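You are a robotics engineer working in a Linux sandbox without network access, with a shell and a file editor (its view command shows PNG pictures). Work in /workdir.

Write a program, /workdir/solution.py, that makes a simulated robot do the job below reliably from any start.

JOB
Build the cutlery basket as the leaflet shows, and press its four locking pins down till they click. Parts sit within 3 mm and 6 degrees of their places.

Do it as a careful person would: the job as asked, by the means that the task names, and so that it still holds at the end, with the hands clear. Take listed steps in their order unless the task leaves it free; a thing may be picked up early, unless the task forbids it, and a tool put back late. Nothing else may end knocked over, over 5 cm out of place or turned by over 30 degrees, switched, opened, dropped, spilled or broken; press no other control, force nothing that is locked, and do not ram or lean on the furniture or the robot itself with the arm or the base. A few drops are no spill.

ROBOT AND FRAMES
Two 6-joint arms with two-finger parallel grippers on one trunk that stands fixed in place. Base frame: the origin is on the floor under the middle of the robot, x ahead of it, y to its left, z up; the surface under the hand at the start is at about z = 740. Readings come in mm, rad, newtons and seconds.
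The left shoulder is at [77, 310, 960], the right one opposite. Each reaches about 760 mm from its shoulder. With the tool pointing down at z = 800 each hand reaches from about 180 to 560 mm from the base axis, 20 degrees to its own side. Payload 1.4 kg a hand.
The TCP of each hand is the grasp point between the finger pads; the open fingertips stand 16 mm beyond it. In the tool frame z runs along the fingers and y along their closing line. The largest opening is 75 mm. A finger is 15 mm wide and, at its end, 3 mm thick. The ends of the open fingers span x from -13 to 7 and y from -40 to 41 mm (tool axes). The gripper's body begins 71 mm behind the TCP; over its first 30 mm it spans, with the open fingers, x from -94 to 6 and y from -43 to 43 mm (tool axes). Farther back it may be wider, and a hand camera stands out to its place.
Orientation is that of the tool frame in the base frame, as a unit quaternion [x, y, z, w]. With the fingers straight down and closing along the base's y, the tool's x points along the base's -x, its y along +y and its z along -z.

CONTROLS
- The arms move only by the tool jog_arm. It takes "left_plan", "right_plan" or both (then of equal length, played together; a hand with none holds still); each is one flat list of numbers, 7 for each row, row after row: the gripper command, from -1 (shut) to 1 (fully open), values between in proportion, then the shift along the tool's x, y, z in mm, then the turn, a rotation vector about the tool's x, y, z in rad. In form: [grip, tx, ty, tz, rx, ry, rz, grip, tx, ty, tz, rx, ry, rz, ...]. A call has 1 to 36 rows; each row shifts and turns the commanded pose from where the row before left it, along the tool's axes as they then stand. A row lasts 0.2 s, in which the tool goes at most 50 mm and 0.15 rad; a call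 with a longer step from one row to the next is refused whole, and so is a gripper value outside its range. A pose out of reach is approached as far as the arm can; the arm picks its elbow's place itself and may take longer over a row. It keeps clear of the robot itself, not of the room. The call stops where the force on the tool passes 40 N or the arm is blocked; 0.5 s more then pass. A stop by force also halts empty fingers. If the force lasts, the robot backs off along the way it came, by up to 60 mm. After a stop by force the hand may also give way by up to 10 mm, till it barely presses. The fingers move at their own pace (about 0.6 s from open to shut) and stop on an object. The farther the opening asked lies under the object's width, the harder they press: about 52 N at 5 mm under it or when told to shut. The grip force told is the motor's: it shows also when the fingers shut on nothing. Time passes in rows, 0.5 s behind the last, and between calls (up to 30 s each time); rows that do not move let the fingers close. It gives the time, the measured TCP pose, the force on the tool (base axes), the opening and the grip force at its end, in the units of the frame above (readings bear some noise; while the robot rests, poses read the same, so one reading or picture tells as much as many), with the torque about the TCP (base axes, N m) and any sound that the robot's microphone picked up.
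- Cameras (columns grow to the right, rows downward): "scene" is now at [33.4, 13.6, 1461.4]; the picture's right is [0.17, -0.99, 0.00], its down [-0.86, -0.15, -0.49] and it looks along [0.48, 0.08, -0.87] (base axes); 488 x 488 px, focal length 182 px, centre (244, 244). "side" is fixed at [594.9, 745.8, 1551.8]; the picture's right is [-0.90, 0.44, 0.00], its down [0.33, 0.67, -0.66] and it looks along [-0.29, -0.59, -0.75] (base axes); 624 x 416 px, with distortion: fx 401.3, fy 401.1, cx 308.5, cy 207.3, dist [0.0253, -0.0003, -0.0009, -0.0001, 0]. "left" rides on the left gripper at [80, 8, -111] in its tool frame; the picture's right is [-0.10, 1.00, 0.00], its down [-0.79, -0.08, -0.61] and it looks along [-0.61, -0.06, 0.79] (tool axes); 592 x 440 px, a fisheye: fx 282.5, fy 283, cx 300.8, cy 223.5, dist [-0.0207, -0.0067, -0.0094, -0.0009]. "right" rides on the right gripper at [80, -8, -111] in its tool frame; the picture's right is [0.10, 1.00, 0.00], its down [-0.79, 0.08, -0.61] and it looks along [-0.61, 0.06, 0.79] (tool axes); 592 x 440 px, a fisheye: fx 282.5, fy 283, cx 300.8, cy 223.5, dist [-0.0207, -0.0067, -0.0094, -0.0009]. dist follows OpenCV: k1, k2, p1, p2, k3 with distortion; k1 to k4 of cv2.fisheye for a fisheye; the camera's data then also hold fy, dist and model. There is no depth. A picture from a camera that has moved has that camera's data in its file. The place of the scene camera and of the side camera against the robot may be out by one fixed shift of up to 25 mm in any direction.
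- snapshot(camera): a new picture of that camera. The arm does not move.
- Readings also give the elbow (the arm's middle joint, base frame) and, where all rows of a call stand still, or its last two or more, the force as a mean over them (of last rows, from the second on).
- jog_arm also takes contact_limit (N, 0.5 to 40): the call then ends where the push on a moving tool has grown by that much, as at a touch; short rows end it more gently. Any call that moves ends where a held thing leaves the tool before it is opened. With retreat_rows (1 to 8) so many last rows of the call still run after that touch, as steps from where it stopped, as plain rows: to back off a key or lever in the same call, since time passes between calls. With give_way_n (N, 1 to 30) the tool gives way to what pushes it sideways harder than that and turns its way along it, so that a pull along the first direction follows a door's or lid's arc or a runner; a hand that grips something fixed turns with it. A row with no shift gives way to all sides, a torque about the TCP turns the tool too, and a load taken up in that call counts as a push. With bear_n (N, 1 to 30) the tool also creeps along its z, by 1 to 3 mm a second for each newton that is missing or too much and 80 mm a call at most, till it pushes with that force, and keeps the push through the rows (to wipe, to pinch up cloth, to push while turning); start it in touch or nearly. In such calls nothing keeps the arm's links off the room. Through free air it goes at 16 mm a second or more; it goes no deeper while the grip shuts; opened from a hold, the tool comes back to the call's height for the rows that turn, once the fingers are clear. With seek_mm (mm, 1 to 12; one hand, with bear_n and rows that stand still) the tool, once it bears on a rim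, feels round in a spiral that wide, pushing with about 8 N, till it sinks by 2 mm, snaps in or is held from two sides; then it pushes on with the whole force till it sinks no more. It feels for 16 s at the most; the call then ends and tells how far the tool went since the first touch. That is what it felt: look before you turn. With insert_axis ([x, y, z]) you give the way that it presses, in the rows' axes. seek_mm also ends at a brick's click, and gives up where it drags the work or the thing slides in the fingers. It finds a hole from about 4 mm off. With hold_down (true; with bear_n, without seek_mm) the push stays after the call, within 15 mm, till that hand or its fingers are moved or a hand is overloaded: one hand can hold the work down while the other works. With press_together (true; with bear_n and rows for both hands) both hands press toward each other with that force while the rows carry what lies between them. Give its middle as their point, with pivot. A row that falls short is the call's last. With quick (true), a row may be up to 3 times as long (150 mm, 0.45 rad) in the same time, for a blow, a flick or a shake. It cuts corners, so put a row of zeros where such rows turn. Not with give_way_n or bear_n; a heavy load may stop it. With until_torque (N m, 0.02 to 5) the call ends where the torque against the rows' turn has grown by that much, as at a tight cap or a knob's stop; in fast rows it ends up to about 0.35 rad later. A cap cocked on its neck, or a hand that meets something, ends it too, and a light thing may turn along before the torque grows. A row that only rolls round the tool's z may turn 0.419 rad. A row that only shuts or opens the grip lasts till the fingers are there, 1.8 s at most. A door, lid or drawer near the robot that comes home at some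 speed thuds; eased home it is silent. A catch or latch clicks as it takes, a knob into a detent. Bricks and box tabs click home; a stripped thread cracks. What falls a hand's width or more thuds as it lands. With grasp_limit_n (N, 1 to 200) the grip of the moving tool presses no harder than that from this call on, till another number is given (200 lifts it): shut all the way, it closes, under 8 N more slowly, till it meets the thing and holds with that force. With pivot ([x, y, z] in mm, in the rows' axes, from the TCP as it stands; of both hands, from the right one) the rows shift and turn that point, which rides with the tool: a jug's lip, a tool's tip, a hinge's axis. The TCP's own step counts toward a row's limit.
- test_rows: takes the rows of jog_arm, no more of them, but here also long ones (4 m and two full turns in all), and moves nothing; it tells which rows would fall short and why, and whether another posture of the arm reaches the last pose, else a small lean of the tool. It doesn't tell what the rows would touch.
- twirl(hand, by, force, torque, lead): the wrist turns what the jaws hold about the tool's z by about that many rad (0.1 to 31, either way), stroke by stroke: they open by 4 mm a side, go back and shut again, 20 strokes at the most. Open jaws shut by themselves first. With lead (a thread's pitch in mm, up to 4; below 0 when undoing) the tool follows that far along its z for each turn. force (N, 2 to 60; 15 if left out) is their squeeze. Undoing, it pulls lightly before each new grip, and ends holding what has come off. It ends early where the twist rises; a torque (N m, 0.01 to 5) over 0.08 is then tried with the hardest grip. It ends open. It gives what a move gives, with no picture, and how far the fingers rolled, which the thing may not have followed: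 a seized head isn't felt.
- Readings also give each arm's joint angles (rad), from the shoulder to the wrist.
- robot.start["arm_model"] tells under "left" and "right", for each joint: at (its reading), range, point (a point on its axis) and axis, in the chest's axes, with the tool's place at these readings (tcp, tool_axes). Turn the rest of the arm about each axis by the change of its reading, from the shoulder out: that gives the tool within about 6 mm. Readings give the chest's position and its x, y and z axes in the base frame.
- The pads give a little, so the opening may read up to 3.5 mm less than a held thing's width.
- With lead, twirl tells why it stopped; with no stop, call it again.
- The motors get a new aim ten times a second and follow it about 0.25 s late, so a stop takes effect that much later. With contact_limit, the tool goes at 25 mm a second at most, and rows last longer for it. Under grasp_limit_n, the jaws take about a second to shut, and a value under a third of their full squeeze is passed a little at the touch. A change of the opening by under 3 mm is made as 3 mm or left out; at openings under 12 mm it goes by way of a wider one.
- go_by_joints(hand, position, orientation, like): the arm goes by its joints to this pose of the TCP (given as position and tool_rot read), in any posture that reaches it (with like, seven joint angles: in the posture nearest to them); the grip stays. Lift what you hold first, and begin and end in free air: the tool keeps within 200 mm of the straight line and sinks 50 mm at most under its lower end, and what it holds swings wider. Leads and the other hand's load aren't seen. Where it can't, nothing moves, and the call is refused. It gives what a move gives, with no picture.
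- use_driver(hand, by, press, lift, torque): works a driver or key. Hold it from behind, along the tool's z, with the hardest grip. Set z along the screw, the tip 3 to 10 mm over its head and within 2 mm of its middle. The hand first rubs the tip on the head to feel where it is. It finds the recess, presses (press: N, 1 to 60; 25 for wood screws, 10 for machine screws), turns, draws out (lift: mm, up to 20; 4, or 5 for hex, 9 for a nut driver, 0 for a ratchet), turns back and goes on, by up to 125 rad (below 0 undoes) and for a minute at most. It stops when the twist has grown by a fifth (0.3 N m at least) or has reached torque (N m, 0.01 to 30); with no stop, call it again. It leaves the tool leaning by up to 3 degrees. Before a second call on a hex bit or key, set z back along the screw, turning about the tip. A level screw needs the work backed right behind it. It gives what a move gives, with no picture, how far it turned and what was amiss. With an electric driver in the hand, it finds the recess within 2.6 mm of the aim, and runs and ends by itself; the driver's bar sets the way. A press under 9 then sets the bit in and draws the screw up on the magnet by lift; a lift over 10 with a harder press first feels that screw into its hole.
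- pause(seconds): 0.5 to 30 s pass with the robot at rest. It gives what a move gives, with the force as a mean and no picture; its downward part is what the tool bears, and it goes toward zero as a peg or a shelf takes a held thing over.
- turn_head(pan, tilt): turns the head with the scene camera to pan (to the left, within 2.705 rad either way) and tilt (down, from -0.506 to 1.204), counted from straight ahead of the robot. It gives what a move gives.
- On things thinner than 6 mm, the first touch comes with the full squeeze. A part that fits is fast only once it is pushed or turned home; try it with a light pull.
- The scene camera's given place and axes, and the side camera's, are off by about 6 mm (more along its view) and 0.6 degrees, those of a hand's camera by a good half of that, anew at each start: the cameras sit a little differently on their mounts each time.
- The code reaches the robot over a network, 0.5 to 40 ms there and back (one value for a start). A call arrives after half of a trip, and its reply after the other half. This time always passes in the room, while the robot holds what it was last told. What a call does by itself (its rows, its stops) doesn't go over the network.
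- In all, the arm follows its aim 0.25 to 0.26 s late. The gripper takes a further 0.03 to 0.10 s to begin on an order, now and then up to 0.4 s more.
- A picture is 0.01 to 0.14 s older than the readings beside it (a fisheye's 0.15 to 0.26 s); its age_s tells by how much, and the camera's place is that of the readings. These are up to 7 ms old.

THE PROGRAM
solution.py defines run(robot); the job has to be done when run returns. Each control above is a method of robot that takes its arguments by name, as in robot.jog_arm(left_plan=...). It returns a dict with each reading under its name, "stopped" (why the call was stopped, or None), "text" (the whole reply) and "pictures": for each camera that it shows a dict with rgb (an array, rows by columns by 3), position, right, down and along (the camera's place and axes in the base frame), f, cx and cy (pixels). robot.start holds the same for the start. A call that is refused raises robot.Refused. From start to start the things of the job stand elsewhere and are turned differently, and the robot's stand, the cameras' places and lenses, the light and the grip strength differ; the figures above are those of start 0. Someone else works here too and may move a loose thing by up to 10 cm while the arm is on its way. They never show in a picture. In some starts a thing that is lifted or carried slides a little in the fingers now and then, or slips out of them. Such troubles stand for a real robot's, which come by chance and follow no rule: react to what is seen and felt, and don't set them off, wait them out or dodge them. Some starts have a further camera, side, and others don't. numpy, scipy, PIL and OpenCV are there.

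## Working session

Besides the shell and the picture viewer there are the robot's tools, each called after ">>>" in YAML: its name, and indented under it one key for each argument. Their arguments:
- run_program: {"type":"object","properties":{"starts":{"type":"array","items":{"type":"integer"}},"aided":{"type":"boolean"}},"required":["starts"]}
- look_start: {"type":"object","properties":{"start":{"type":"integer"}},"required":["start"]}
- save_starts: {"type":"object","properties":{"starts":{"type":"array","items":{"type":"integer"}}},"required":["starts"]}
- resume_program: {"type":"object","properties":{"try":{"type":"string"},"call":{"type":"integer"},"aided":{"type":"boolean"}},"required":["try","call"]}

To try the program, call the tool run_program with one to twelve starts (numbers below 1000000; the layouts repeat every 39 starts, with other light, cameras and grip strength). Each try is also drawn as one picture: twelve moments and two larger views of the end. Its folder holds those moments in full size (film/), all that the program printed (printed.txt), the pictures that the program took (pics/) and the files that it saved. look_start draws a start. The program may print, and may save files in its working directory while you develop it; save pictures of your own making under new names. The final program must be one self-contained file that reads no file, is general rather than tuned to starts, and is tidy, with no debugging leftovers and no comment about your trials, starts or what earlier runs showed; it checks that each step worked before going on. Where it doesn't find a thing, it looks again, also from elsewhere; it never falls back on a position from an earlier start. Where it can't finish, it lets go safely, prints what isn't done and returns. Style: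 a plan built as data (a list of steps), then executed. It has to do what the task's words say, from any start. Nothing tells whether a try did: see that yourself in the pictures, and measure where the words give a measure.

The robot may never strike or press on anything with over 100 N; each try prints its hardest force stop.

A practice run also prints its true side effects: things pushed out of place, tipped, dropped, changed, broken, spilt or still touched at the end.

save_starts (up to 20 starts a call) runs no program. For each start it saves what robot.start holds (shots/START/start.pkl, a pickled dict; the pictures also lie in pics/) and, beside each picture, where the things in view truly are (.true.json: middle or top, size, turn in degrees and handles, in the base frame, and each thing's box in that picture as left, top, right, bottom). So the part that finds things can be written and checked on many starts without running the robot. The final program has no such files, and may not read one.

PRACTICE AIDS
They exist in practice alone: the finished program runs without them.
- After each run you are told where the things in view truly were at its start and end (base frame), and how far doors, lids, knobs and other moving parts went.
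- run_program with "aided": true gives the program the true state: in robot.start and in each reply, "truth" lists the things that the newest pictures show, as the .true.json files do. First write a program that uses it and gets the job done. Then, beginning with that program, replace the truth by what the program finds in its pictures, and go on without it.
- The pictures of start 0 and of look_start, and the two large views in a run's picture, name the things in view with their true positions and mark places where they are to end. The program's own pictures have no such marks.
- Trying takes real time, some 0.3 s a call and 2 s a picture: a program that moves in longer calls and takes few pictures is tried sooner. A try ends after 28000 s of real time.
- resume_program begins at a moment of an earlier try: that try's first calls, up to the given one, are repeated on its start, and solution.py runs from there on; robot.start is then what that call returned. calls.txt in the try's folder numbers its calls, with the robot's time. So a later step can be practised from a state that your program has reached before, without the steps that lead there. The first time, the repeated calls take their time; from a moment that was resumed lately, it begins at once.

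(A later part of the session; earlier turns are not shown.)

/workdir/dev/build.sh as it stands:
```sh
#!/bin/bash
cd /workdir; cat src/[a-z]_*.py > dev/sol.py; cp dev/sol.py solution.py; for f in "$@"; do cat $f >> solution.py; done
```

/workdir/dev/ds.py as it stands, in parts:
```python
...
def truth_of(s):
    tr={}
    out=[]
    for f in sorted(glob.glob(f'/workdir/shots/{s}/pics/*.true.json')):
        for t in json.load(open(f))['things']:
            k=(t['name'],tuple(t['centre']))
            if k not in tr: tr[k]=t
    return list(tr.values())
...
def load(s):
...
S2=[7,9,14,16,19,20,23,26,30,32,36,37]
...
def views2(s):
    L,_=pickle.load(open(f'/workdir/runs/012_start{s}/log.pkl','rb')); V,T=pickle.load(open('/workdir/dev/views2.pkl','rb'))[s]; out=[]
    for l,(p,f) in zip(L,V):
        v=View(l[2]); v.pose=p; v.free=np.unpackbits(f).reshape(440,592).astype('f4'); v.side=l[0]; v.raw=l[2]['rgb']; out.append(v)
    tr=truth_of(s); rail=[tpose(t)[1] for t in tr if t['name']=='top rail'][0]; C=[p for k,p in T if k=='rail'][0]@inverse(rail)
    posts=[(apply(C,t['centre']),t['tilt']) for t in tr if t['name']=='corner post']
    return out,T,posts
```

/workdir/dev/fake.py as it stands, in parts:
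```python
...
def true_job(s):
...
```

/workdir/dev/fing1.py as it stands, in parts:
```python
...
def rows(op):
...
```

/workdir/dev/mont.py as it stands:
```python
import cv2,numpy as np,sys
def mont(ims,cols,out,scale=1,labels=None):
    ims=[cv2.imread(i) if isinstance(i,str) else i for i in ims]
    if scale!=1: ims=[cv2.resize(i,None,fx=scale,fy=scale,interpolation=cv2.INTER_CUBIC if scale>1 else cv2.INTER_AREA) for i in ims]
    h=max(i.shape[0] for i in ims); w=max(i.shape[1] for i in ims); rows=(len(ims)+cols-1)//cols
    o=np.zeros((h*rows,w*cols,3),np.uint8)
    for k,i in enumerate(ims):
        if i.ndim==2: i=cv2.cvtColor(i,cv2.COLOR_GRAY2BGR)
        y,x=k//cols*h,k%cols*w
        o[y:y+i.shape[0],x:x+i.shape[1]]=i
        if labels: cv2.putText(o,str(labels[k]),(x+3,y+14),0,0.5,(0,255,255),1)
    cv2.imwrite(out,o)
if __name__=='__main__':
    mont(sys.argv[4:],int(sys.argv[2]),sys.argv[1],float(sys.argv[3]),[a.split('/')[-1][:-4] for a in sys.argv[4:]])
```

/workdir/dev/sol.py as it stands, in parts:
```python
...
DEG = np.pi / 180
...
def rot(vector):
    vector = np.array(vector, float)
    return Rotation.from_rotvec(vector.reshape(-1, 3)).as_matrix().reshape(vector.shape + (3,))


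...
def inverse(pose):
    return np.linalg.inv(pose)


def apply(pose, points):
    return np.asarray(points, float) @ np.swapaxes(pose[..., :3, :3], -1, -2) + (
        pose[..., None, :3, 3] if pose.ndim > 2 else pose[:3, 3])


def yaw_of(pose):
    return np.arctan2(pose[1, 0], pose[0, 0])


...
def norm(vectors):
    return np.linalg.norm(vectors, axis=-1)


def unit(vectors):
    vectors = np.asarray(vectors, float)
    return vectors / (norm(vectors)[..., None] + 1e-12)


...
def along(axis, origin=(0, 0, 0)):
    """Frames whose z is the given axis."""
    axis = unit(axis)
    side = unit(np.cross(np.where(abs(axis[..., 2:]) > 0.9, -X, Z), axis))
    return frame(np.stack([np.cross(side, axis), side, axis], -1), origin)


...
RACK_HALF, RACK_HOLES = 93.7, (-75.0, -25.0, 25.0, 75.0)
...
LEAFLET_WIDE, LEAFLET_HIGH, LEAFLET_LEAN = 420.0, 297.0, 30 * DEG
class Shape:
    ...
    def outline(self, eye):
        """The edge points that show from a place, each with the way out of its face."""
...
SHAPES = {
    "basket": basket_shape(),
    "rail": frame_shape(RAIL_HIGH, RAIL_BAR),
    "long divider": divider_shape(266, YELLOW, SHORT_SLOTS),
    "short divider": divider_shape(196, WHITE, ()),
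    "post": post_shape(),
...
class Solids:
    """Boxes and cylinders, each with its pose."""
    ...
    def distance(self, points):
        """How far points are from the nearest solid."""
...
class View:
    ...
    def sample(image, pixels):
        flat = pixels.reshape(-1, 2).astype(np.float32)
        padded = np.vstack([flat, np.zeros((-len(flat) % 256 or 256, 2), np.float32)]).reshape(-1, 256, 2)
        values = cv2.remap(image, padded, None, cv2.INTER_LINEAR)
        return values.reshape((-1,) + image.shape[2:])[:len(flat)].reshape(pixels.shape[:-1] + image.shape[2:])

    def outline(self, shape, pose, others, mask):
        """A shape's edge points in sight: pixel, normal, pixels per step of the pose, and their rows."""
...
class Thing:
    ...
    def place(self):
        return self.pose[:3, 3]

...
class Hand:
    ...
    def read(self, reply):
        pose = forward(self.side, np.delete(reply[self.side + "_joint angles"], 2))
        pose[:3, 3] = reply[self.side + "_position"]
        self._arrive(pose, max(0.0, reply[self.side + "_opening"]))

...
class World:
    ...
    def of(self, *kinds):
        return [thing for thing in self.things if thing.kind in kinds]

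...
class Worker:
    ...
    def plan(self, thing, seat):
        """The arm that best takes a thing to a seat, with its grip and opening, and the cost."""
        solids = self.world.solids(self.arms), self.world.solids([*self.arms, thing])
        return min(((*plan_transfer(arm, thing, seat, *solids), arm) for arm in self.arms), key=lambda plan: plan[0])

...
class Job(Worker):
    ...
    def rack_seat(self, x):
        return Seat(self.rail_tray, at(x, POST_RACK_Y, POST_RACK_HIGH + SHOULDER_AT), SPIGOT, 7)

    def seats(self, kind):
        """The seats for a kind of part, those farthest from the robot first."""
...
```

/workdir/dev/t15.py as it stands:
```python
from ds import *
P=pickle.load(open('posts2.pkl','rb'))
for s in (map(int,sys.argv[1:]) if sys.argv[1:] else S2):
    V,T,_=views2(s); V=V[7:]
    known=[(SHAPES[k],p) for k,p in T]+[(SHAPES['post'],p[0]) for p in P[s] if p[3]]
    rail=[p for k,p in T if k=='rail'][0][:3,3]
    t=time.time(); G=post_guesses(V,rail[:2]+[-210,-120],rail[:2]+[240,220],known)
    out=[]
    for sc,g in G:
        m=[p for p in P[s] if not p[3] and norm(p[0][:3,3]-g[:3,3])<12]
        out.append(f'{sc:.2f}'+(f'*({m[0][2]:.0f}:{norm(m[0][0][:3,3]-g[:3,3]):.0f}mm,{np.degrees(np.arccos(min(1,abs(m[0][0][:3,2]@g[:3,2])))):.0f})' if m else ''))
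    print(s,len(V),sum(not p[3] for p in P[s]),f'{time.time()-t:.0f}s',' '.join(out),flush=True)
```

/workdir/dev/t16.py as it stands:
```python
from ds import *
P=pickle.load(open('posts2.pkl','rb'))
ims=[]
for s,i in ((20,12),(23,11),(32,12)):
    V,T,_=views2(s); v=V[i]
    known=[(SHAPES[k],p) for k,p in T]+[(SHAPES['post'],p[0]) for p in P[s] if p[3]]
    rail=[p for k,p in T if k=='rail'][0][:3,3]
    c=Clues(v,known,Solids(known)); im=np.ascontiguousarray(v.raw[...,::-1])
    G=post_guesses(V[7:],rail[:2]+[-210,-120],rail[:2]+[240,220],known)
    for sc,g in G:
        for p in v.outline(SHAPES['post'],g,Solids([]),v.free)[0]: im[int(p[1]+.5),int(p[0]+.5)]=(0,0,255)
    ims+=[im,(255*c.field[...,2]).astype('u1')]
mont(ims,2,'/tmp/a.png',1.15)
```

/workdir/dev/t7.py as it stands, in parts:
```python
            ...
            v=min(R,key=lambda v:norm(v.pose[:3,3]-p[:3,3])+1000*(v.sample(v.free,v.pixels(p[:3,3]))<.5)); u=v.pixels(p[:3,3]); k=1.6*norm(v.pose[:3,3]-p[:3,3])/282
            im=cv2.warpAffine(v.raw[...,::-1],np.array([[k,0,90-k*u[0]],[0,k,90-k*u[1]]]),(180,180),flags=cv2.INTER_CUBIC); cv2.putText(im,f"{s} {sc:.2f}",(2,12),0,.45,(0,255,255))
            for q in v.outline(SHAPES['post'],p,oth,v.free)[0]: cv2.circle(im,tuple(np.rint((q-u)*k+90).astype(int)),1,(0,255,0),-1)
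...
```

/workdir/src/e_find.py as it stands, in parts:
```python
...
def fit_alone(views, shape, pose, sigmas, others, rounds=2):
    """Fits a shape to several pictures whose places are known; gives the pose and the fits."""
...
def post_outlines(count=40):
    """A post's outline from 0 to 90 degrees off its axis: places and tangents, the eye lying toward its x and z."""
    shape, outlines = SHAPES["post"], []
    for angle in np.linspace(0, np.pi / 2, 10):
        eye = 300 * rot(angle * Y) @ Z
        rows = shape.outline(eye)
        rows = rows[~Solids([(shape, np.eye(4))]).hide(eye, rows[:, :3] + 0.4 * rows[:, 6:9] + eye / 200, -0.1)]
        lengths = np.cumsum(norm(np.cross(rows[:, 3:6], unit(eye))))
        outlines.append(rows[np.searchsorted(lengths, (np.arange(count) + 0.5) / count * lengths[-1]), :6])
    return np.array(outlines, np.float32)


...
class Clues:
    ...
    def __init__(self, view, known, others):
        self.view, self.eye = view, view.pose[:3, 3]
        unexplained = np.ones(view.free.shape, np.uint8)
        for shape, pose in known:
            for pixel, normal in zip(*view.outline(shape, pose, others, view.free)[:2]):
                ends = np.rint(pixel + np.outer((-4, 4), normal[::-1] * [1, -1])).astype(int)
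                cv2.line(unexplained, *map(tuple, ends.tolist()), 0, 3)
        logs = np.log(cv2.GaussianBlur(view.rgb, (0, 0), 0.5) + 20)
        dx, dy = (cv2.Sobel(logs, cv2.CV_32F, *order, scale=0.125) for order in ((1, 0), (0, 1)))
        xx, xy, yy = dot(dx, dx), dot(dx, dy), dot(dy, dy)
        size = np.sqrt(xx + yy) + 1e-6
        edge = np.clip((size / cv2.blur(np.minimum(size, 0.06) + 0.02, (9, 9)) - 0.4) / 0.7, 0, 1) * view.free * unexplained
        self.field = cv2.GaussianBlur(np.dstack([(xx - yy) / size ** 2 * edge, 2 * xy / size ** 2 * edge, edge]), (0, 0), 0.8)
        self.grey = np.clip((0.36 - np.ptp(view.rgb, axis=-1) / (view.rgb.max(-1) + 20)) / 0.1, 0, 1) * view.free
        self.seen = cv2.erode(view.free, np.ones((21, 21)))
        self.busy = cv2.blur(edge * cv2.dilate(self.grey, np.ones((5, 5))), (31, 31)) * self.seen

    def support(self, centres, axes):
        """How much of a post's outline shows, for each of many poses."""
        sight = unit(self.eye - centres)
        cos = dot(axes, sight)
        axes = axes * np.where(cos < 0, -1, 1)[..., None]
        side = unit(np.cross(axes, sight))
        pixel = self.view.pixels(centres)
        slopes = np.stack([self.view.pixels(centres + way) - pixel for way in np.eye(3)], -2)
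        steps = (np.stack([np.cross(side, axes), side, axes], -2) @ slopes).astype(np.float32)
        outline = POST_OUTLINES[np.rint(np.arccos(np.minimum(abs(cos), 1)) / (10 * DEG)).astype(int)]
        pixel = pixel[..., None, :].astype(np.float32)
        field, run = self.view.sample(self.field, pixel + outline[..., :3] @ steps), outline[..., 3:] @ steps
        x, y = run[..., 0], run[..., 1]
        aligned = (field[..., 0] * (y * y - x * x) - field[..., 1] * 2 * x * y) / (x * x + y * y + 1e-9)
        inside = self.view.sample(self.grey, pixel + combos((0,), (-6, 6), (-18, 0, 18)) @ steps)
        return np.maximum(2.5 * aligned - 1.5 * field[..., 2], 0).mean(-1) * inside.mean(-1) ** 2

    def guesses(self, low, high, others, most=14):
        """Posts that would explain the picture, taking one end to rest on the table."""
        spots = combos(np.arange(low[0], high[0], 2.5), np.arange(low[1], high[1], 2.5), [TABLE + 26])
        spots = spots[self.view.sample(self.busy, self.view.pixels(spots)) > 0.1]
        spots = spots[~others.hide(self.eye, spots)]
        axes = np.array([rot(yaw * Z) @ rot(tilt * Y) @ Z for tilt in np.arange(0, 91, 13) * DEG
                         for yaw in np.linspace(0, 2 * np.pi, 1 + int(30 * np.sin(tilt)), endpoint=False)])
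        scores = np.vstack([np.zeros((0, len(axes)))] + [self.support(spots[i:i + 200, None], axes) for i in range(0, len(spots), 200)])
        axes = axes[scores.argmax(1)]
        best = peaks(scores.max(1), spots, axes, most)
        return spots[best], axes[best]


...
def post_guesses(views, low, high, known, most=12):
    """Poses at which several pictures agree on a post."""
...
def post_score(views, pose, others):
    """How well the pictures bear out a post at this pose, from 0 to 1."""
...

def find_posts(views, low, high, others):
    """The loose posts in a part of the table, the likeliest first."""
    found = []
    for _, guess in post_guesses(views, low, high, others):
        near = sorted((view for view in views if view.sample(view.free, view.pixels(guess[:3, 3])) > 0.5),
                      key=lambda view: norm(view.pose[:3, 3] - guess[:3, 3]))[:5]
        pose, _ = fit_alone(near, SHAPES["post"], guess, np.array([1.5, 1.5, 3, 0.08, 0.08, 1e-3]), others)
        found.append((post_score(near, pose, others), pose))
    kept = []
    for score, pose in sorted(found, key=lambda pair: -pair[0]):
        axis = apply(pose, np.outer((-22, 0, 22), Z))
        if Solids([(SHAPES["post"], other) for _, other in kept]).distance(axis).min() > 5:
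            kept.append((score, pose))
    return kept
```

View /tmp/a.png

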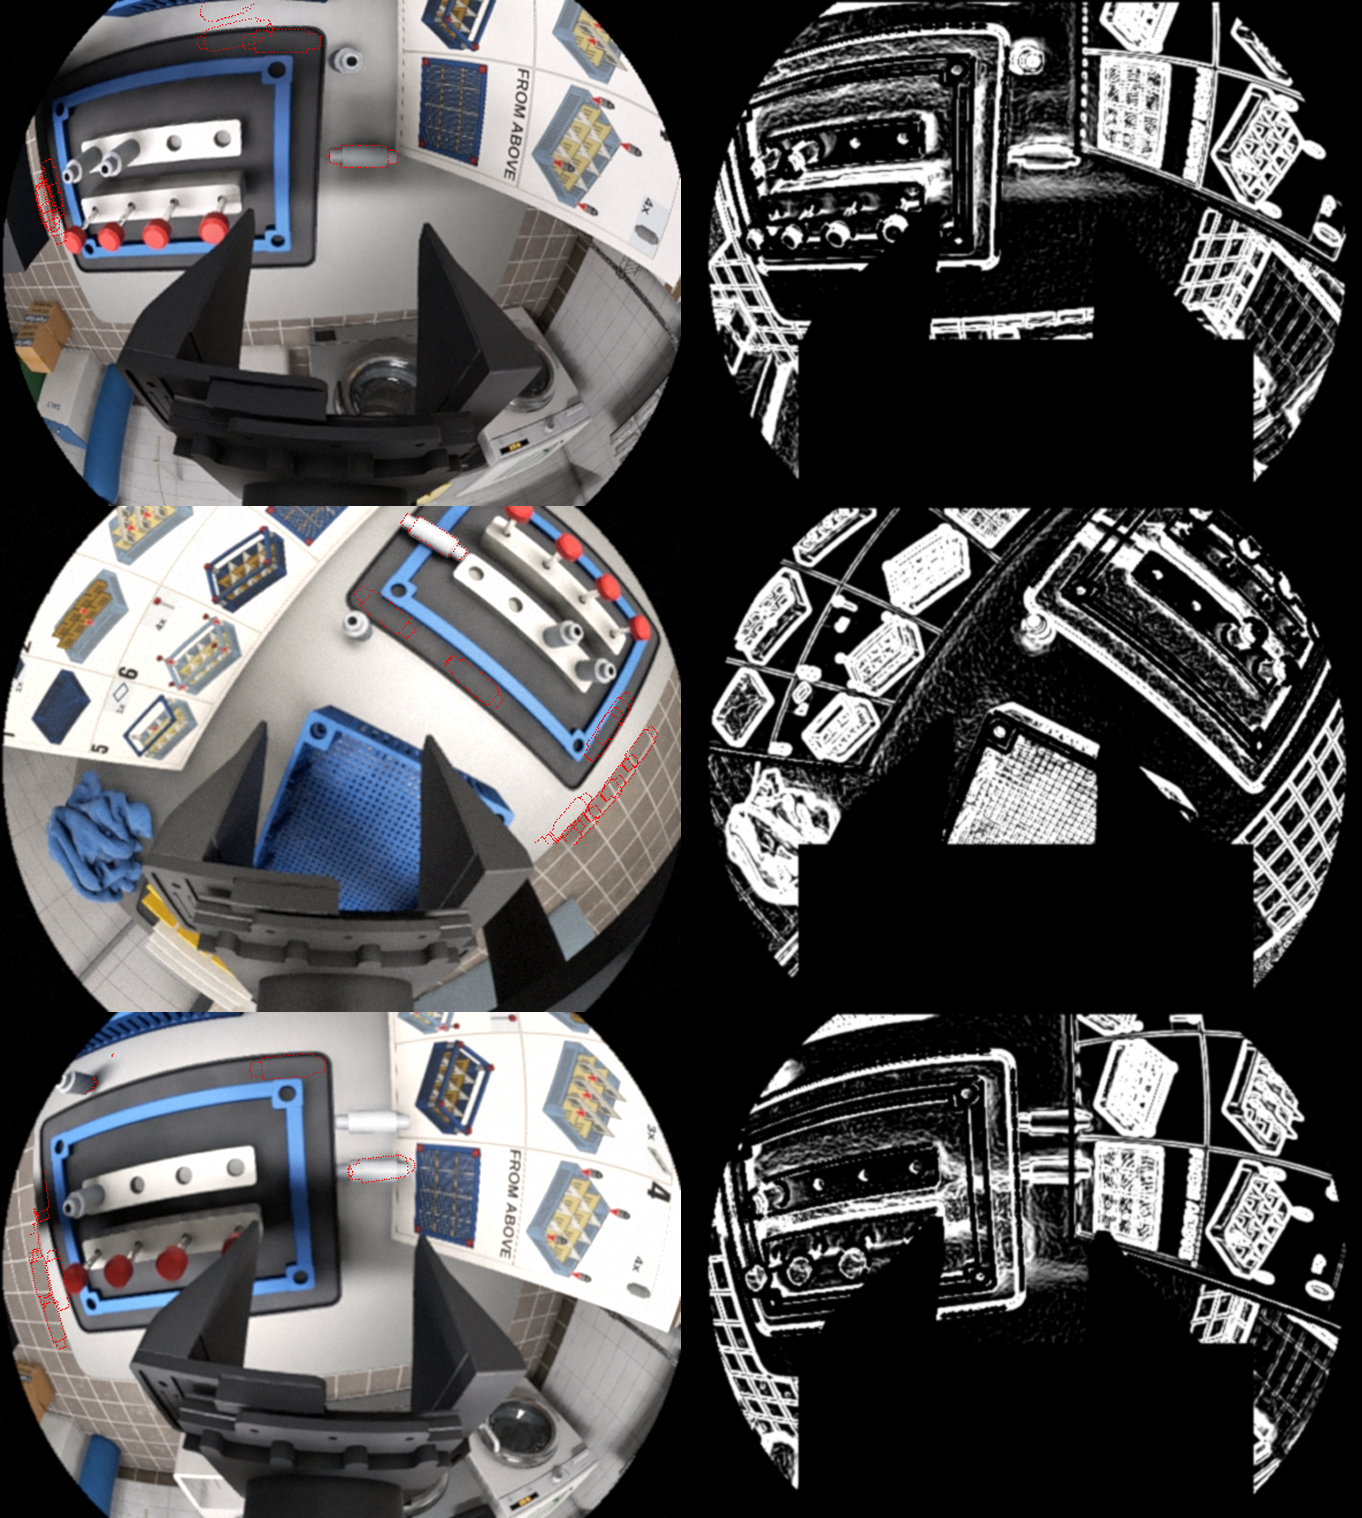

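```bash
cd /workdir; python3 - <<'E'
s=open('src/e_find.py').read()
old=s[s.index("        edge = np.clip((size / cv2.blur"):s.index("        self.grey = ")]
new='''        across = np.arctan2(2 * xy, xx - yy) / 2
        pixels, across = np.dstack(np.indices(size.shape)[::-1]), np.dstack([np.cos(across), np.sin(across)])
        beside = {step: view.sample(size, pixels + step * across) for step in (-2.5, -1, 1, 2.5)}
        edge = np.clip((size - (beside[-2.5] + beside[2.5]) / 2 - 0.007) / 0.018, 0, 1)
        edge *= (size >= np.maximum(beside[-1], beside[1])) * view.free * unexplained
        self.field = 2.4 * cv2.GaussianBlur(np.dstack([(xx - yy) / size ** 2 * edge, 2 * xy / size ** 2 * edge, edge]), (0, 0), 1.0)
'''
s=s.replace(old,new)
s=s.replace("(31, 31)) * self.seen","(31, 31)) * self.seen").replace("self.view.pixels(spots)) > 0.1]","self.view.pixels(spots)) > 0.025]")
s=s.replace('''        lengths = np.cumsum(norm(np.cross(rows[:, 3:6], unit(eye))))
''','''        rows = rows[np.argsort(np.arctan2(rows[:, :3] @ np.cross(Y, eye) / 300, rows[:, 1]))]
        lengths = np.cumsum(norm(np.cross(rows[:, 3:6], unit(eye))))
''')
s=s.replace('''        return np.maximum(2.5 * aligned - 1.5 * field[..., 2], 0).mean(-1) * inside.mean(-1) ** 2''',
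'''        parts = np.maximum(2.5 * aligned - 1.5 * field[..., 2], 0).reshape(x.shape[:-1] + (8, -1)).mean(-1)
        return (np.sqrt(parts).mean(-1) * inside.mean(-1)) ** 2''')
open('src/e_find.py','w').write(s)
E
dev/build.sh; cd dev; sed -i 's/\[-210,-120\]/[-185,-120]/' t15.py t16.py; python3 t15.py
```

```text
7 7 2 24s 0.29*(116:2mm,5) 0.29*(90:4mm,12) 0.12 0.11 0.10 0.09 0.09 0.08 0.08 0.08 0.08 0.07
9 7 4 16s 0.23*(116:3mm,10) 0.23*(121:1mm,2) 0.18*(90:2mm,4) 0.15*(52:4mm,9) 0.12 0.11 0.10 0.10 0.10 0.09 0.08 0.08
14 7 2 22s 0.28*(90:1mm,1) 0.21 0.21 0.19 0.18*(60:9mm,3) 0.15 0.14 0.14 0.12 0.12 0.11 0.10
16 7 2 23s 0.28*(90:1mm,1) 0.27*(0:3mm,0) 0.14 0.14 0.12 0.12 0.10 0.10 0.09 0.09 0.08 0.08
19 7 3 16s 0.28*(0:2mm,1) 0.23*(0:1mm,1) 0.21*(0:2mm,3) 0.16 0.14 0.14 0.12 0.11 0.11 0.10 0.10 0.10
20 7 2 20s 0.23*(90:1mm,4) 0.19*(0:1mm,2) 0.17 0.17 0.16 0.16 0.15 0.14 0.14 0.14 0.13 0.12
23 7 2 25s 0.25*(90:1mm,2) 0.15*(0:2mm,1) 0.14 0.10 0.09 0.09 0.08 0.08 0.07 0.07 0.07 0.07
26 7 2 24s 0.22*(48:2mm,1) 0.15*(0:1mm,2) 0.11 0.10 0.09 0.09 0.09 0.08 0.07 0.07 0.07 0.07
30 7 2 23s 0.24 0.22*(41:4mm,1) 0.15 0.15 0.13 0.11 0.10 0.09 0.09 0.08 0.08 0.08
32 7 3 19s 0.19*(71:3mm,32) 0.18*(71:6mm,34) 0.16 0.16*(0:4mm,1) 0.14 0.14 0.12 0.12 0.11 0.10 0.10 0.08
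36 7 3 11s 0.28*(115:3mm,1) 0.27*(90:2mm,2) 0.21*(90:2mm,8) 0.19 0.19 0.18 0.14 0.14 0.14 0.13 0.13 0.11
37 7 3 10s 0.33*(101:2mm,5) 0.28*(90:1mm,4) 0.22*(0:2mm,0) 0.15 0.14 0.14 0.13 0.12 0.12 0.10 0.10 0.10
```

```bash
cd /workdir; python3 - <<'E'
s=open('src/e_find.py').read()
old=s[s.index("def find_posts("):]
new='''def find_posts(views, low, high, known):
    """The loose posts in a part of the table, the likeliest first."""
    found, others = [], Solids(known)
    for hint, guess in post_guesses(views, low, high, known):
        near = sorted((view for view in views if view.sample(view.free, view.pixels(guess[:3, 3])) > 0.5),
                      key=lambda view: norm(view.pose[:3, 3] - guess[:3, 3]))[:5]
        pose, _ = fit_alone(near, SHAPES["post"], guess, np.array([1.5, 1.5, 3, 0.08, 0.08, 1e-3]), others)
        found.append((hint + post_score(near, pose, others), pose, hint))
    kept = []
    for score, pose, hint in sorted(found, key=lambda pair: -pair[0]):
        axis = apply(pose, np.outer((-22, 0, 22), Z))
        if Solids([(SHAPES["post"], other) for _, other,_ in kept]).distance(axis).min() > 5:
            kept.append((score, pose, hint))
    return kept


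'''
open('src/e_find.py','w').write(s.replace(old,new))
E
dev/build.sh; cd dev; cat > t15.py <<'E'
from ds import *
P=pickle.load(open('posts2.pkl','rb')); rows=[]
for s in (map(int,sys.argv[1:]) if sys.argv[1:] else S2):
    V,T,tp=views2(s); V=V[7:]
    known=[(SHAPES[k],p) for k,p in T]+[(SHAPES['post'],p[0]) for p in P[s] if p[3]]
    rail=[p for k,p in T if k=='rail'][0][:3,3]
    t=time.time(); G=find_posts(V,rail[:2]+[-185,-120],rail[:2]+[240,220],known)
    out=[]; ims=[]
    for sc,g,h in G[:6]:
        m=[p for p in tp if norm(p[0]-g[:3,3])<15]
        out.append(f'{h:.2f}+{sc-h:.2f}'+(f'*({m[0][1]:.0f}:{norm(m[0][0]-g[:3,3]):.0f}mm,{np.degrees(np.arccos(min(1,abs(g[2,2])))):.0f})' if m else ''))
        c=g[:3,3]
        near=sorted((v for v in V if v.sample(cv2.erode(v.free,np.ones((41,41))),v.pixels(c))>.5),key=lambda v:norm(v.pose[:3,3]-c))
        for v in (near+V)[:2]:
            im=np.ascontiguousarray(v.raw[...,::-1]).copy()
            for p in v.outline(SHAPES['post'],g,Solids([]),v.free)[0]: im[int(p[1]+.5),int(p[0]+.5)]=(0,0,255)
            im=cv2.getRectSubPix(im,(110,110),tuple(map(float,v.pixels(c).round()))); cv2.putText(im,f'{s} {sc:.2f}',(2,10),0,.35,(0,255,0)); ims.append(im)
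    rows.append(np.hstack(ims+[0*ims[0]]*(12-len(ims))))
    print(s,len(V),sum(not p[3] for p in P[s]),f'{time.time()-t:.0f}s',' '.join(out),flush=True)
cv2.imwrite('/tmp/a.png',np.vstack(rows))
E
python3 t15.py
```

```text
7 7 2 25s 0.29+0.79*(116:2mm,63) 0.29+0.66*(90:2mm,88) 0.10+0.31 0.08+0.30 0.09+0.27 0.11+0.23
9 7 4 18s 0.23+0.69*(116:6mm,68) 0.23+0.66*(121:4mm,64) 0.18+0.61*(90:3mm,88) 0.15+0.43*(52:3mm,45) 0.08+0.34 0.08+0.25
14 7 2 26s 0.28+0.63*(90:1mm,88) 0.21+0.42 0.18+0.44*(60:3mm,65) 0.21+0.32 0.10+0.34 0.15+0.28
16 7 2 26s 0.27+0.72*(0:2mm,0) 0.28+0.57*(90:1mm,88) 0.10+0.37 0.09+0.36 0.12+0.33 0.14+0.30
19 7 3 19s 0.28+0.69*(0:3mm,0) 0.23+0.69*(0:3mm,0) 0.21+0.67*(0:3mm,0) 0.10+0.36 0.10+0.30 0.11+0.28
20 7 2 23s 0.19+0.66*(0:3mm,0) 0.23+0.61*(90:3mm,89) 0.17+0.40 0.16+0.35 0.15+0.29 0.17+0.25
23 7 2 25s 0.25+0.72*(90:2mm,89) 0.15+0.57*(0:2mm,1) 0.07+0.30 0.10+0.28 0.08+0.25 0.09+0.18
26 7 2 26s 0.22+0.59*(48:2mm,47) 0.15+0.63*(0:2mm,0) 0.10+0.36 0.09+0.27 0.07+0.17 0.07+0.16
30 7 2 25s 0.22+0.62*(41:2mm,40) 0.24+0.42 0.11+0.43 0.15+0.36 0.10+0.31 0.08+0.23
32 7 3 25s 0.16+0.63*(0:3mm,0) 0.18+0.48*(71:3mm,76) 0.19+0.47*(71:3mm,73) 0.16+0.31 0.14+0.30 0.14+0.25
36 7 3 20s 0.28+0.76*(115:1mm,64) 0.27+0.58*(90:2mm,89) 0.21+0.58*(90:1mm,89) 0.19+0.33 0.14+0.34 0.18+0.30
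37 7 3 21s 0.33+0.71*(101:3mm,78) 0.28+0.61*(90:1mm,88) 0.22+0.65*(0:2mm,0) 0.14+0.28 0.14+0.24 0.15+0.23
```

View /tmp/a.png

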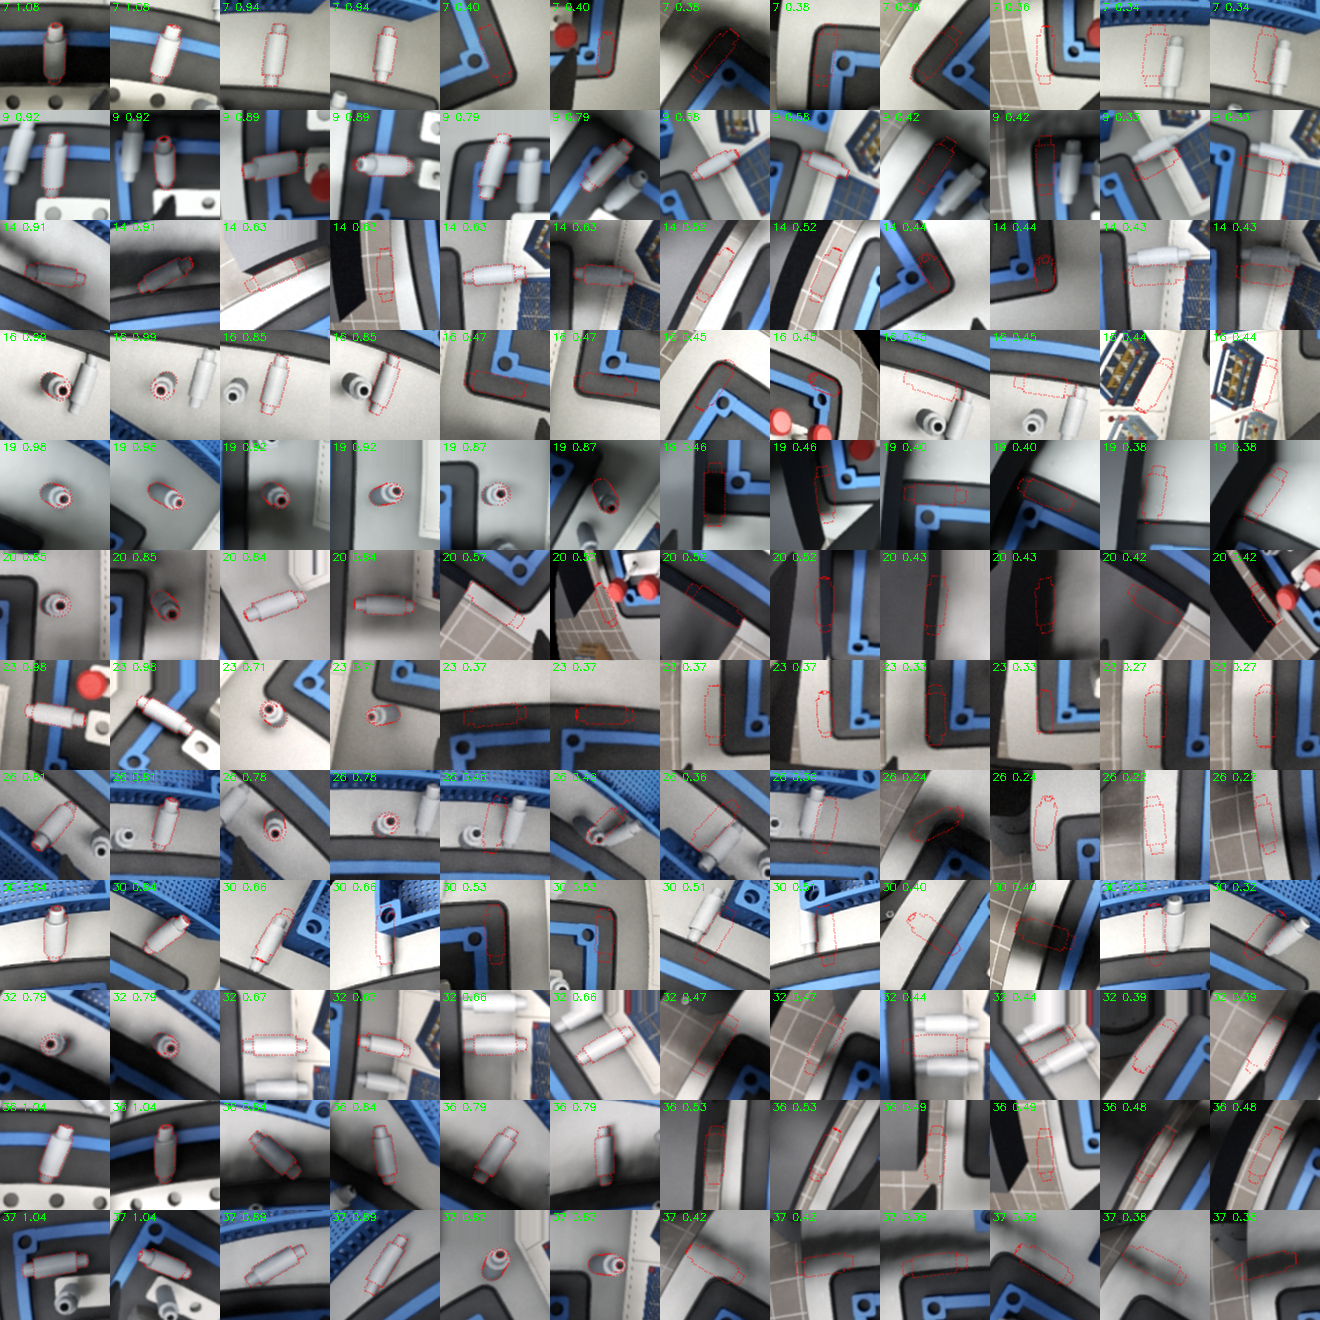

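```bash
cd /workdir; python3 - <<'E'
s=open('src/e_find.py').read()
s=s.replace(', pose, hint))\n    kept','​, pose))\n    kept'.replace('​','')).replace("for score, pose, hint in sorted","for score, pose in sorted").replace("for _, other,_ in kept","for _, other in kept").replace("kept.append((score, pose, hint))","kept.append((score, pose))")
open('src/e_find.py','w').write(s)
E
dev/build.sh; cd dev; python3 - <<'E'
from ds import *
P=pickle.load(open('posts2.pkl','rb'))
for s in S2:
    V,T,tp=views2(s); tr=[t for t in truth_of(s) if t['name']=='corner post']
    for t,p in zip(tr,P[s]):
        if t['tilt']>10:
            a=p[0][:3,2]; a=a*np.sign(a[2]); print(s,t['tilt'],t['yaw'],round(np.degrees(np.arctan2(a[1],a[0]))),round(p[1],2),t['size'])
print(tr[1])
E
```

```text
7 116 5.0 84 0.79 [23.0, 23.0, 71.0]
7 90 176.0 86 0.68 [23.0, 23.0, 71.0]
9 121 141.0 -180 0.69 [23.0, 23.0, 71.0]
9 116 171.0 92 0.69 [23.0, 23.0, 71.0]
9 90 173.0 -97 0.65 [23.0, 23.0, 71.0]
9 52 34.0 1 0.45 [23.0, 23.0, 71.0]
14 90 115.0 -155 0.63 [23.0, 23.0, 71.0]
14 60 -78.0 7 0.48 [23.0, 23.0, 71.0]
16 90 -3.0 -93 0.57 [23.0, 23.0, 71.0]
20 90 89.0 176 0.59 [23.0, 23.0, 71.0]
23 90 -86.0 -176 0.72 [23.0, 23.0, 71.0]
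26 48 -120.0 90 0.59 [23.0, 23.0, 71.0]
30 90 -178.0 -86 0.57 [23.0, 23.0, 71.0]
30 41 -99.0 91 0.62 [23.0, 23.0, 71.0]
32 71 55.0 -173 0.47 [23.0, 23.0, 71.0]
32 71 58.0 -176 0.48 [23.0, 23.0, 71.0]
36 90 -178.0 -88 0.62 [23.0, 23.0, 71.0]
36 90 48.0 -43 0.6 [23.0, 23.0, 71.0]
36 115 -50.0 79 0.76 [23.0, 23.0, 71.0]
37 101 87.0 -179 0.71 [23.0, 23.0, 71.0]
37 90 -61.0 -151 0.6 [23.0, 23.0, 71.0]
{'name': 'corner post', 'centre': [393.0, -330.0, 759.0], 'size': [23.0, 23.0, 71.0], 'yaw': 87.0, 'tilt': 101, 'foot_top_z': [737.0, 780.0], 'box': [6, 202, 22, 228]}
```

```bash
cd /workdir/dev; cat >> fake.py <<'E'
def true_job2(s):
    from ds import truth_of
    J=true_job(s); w=J.world; tr=[t for t in truth_of(s) if t['name']=='corner post']; ry=yaw_of(J.rail.pose)
    far=0
    for p,t in zip(w.of('post'),tr):
        x,y,_=apply(inverse(J.rail.pose),p.place); tilt=t['tilt']
        if tilt==90: az=np.radians(t['yaw']+90)
        elif x>190: az=0; far=p.place[0]+35*np.sin(tilt*DEG)+4-np.tan(LEAFLET_LEAN)*(p.place[2]+35*np.cos(tilt*DEG)-747)
        elif y>140: az=ry+np.pi/2
        elif abs(y)>70: az=ry+np.sign(y)*np.pi/2
        else: az=ry+(x<0)*np.pi
        p.own_pose=along(rot(Z*az)@rot(Y*min(tilt,180-tilt)*DEG)@Z,p.place); p.rack=tilt<4 and abs(p.place[2]-784)<1.2; p.tilt=tilt
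    lf=w.of('leaflet')[0]
    lf.own_pose[0,3]=far or max(lf.own_pose[0,3]+10,max(p.place[0]+(38 if p.tilt==90 else 15) for p in w.of('post')))
    return J
E
cat > t17.py <<'E'
from ds import *
from fake import *
for s in (map(int,sys.argv[1:]) if sys.argv[1:] else range(39)):
    J=true_job2(s); out=[]; t0=time.time()
    for p in J.world.of('post'):
        if p.rack: continue
        free=[x for x in RACK_HOLES if min(norm(q.place-J.rack_seat(x).pose[:3,3]) for q in J.world.of('post'))>10]
        r=min((J.plan(p,J.rack_seat(x)) for x in free),key=lambda a:a[0])
        c=min((J.plan(p,seat) for seat in J.seats('post')),key=lambda a:a[0])
        out.append(f"{p.tilt}@{p.place[:2].round().astype(int)}az{np.degrees(np.arctan2(p.pose[1,2],p.pose[0,2])):.0f}:{r[0]:.0f}{r[3].side[0]}/{c[0]:.0f}{c[3].side[0]}")
    print(s,*out,f'{time.time()-t0:.0f}s',flush=True)
E
(timeout 560 python3 t17.py $(seq 0 2 38) > /tmp/o1 &  timeout 560 python3 t17.py $(seq 1 2 38) > /tmp/o2; wait); cat /tmp/o1 /tmp/o2 | sort -n
```

```text
0 36@[547 -84]az90:6r/6r 0@[593 -93]az0:4r/3r 45s
1 116@[ 517 -261]az90:7r/7r 23s
2 0@[ 466 -147]az0:2r/2r 126@[ 461 -252]az-5:7r/4r 60s
3 25@[ 446 -243]az85:4r/4r 19s
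4 90@[366 -88]az51:infr/9r 90@[586 -58]az-98:infr/infr 90@[555 -64]az90:infr/infr 208s
5 90@[ 361 -124]az43:infr/infr 114@[ 307 -367]az-90:6r/6r 0@[ 491 -145]az0:2r/2r 143s
6 0@[ 550 -196]az0:3r/2r 52@[ 643 -243]az0:infr/infr 0@[ 273 -248]az0:2r/2r 66s
7 116@[ 518 -212]az86:7r/6r 90@[ 580 -125]az-94:infr/10r 87s
8 103@[ 477 -217]az-2:infr/10r 22s
9 121@[ 409 -365]az180:3r/4r 116@[ 456 -261]az90:8r/8r 90@[ 418 -244]az-97:9r/7l 52@[ 736 -224]az0:infr/infr 135s
10 0@[ 505 -248]az0:3r/2r 0@[ 656 -403]az0:3r/3r 113@[ 368 -328]az92:8r/7r 106s
11 116@[ 463 -206]az90:8r/6r 28s
13 0@[353 -96]az0:2r/2r 90@[420 -72]az-59:infr/10r 82s
15 54@[ 687 -162]az0:infr/infr 17s
17 21@[ 501 -284]az94:3r/3r 23s
```

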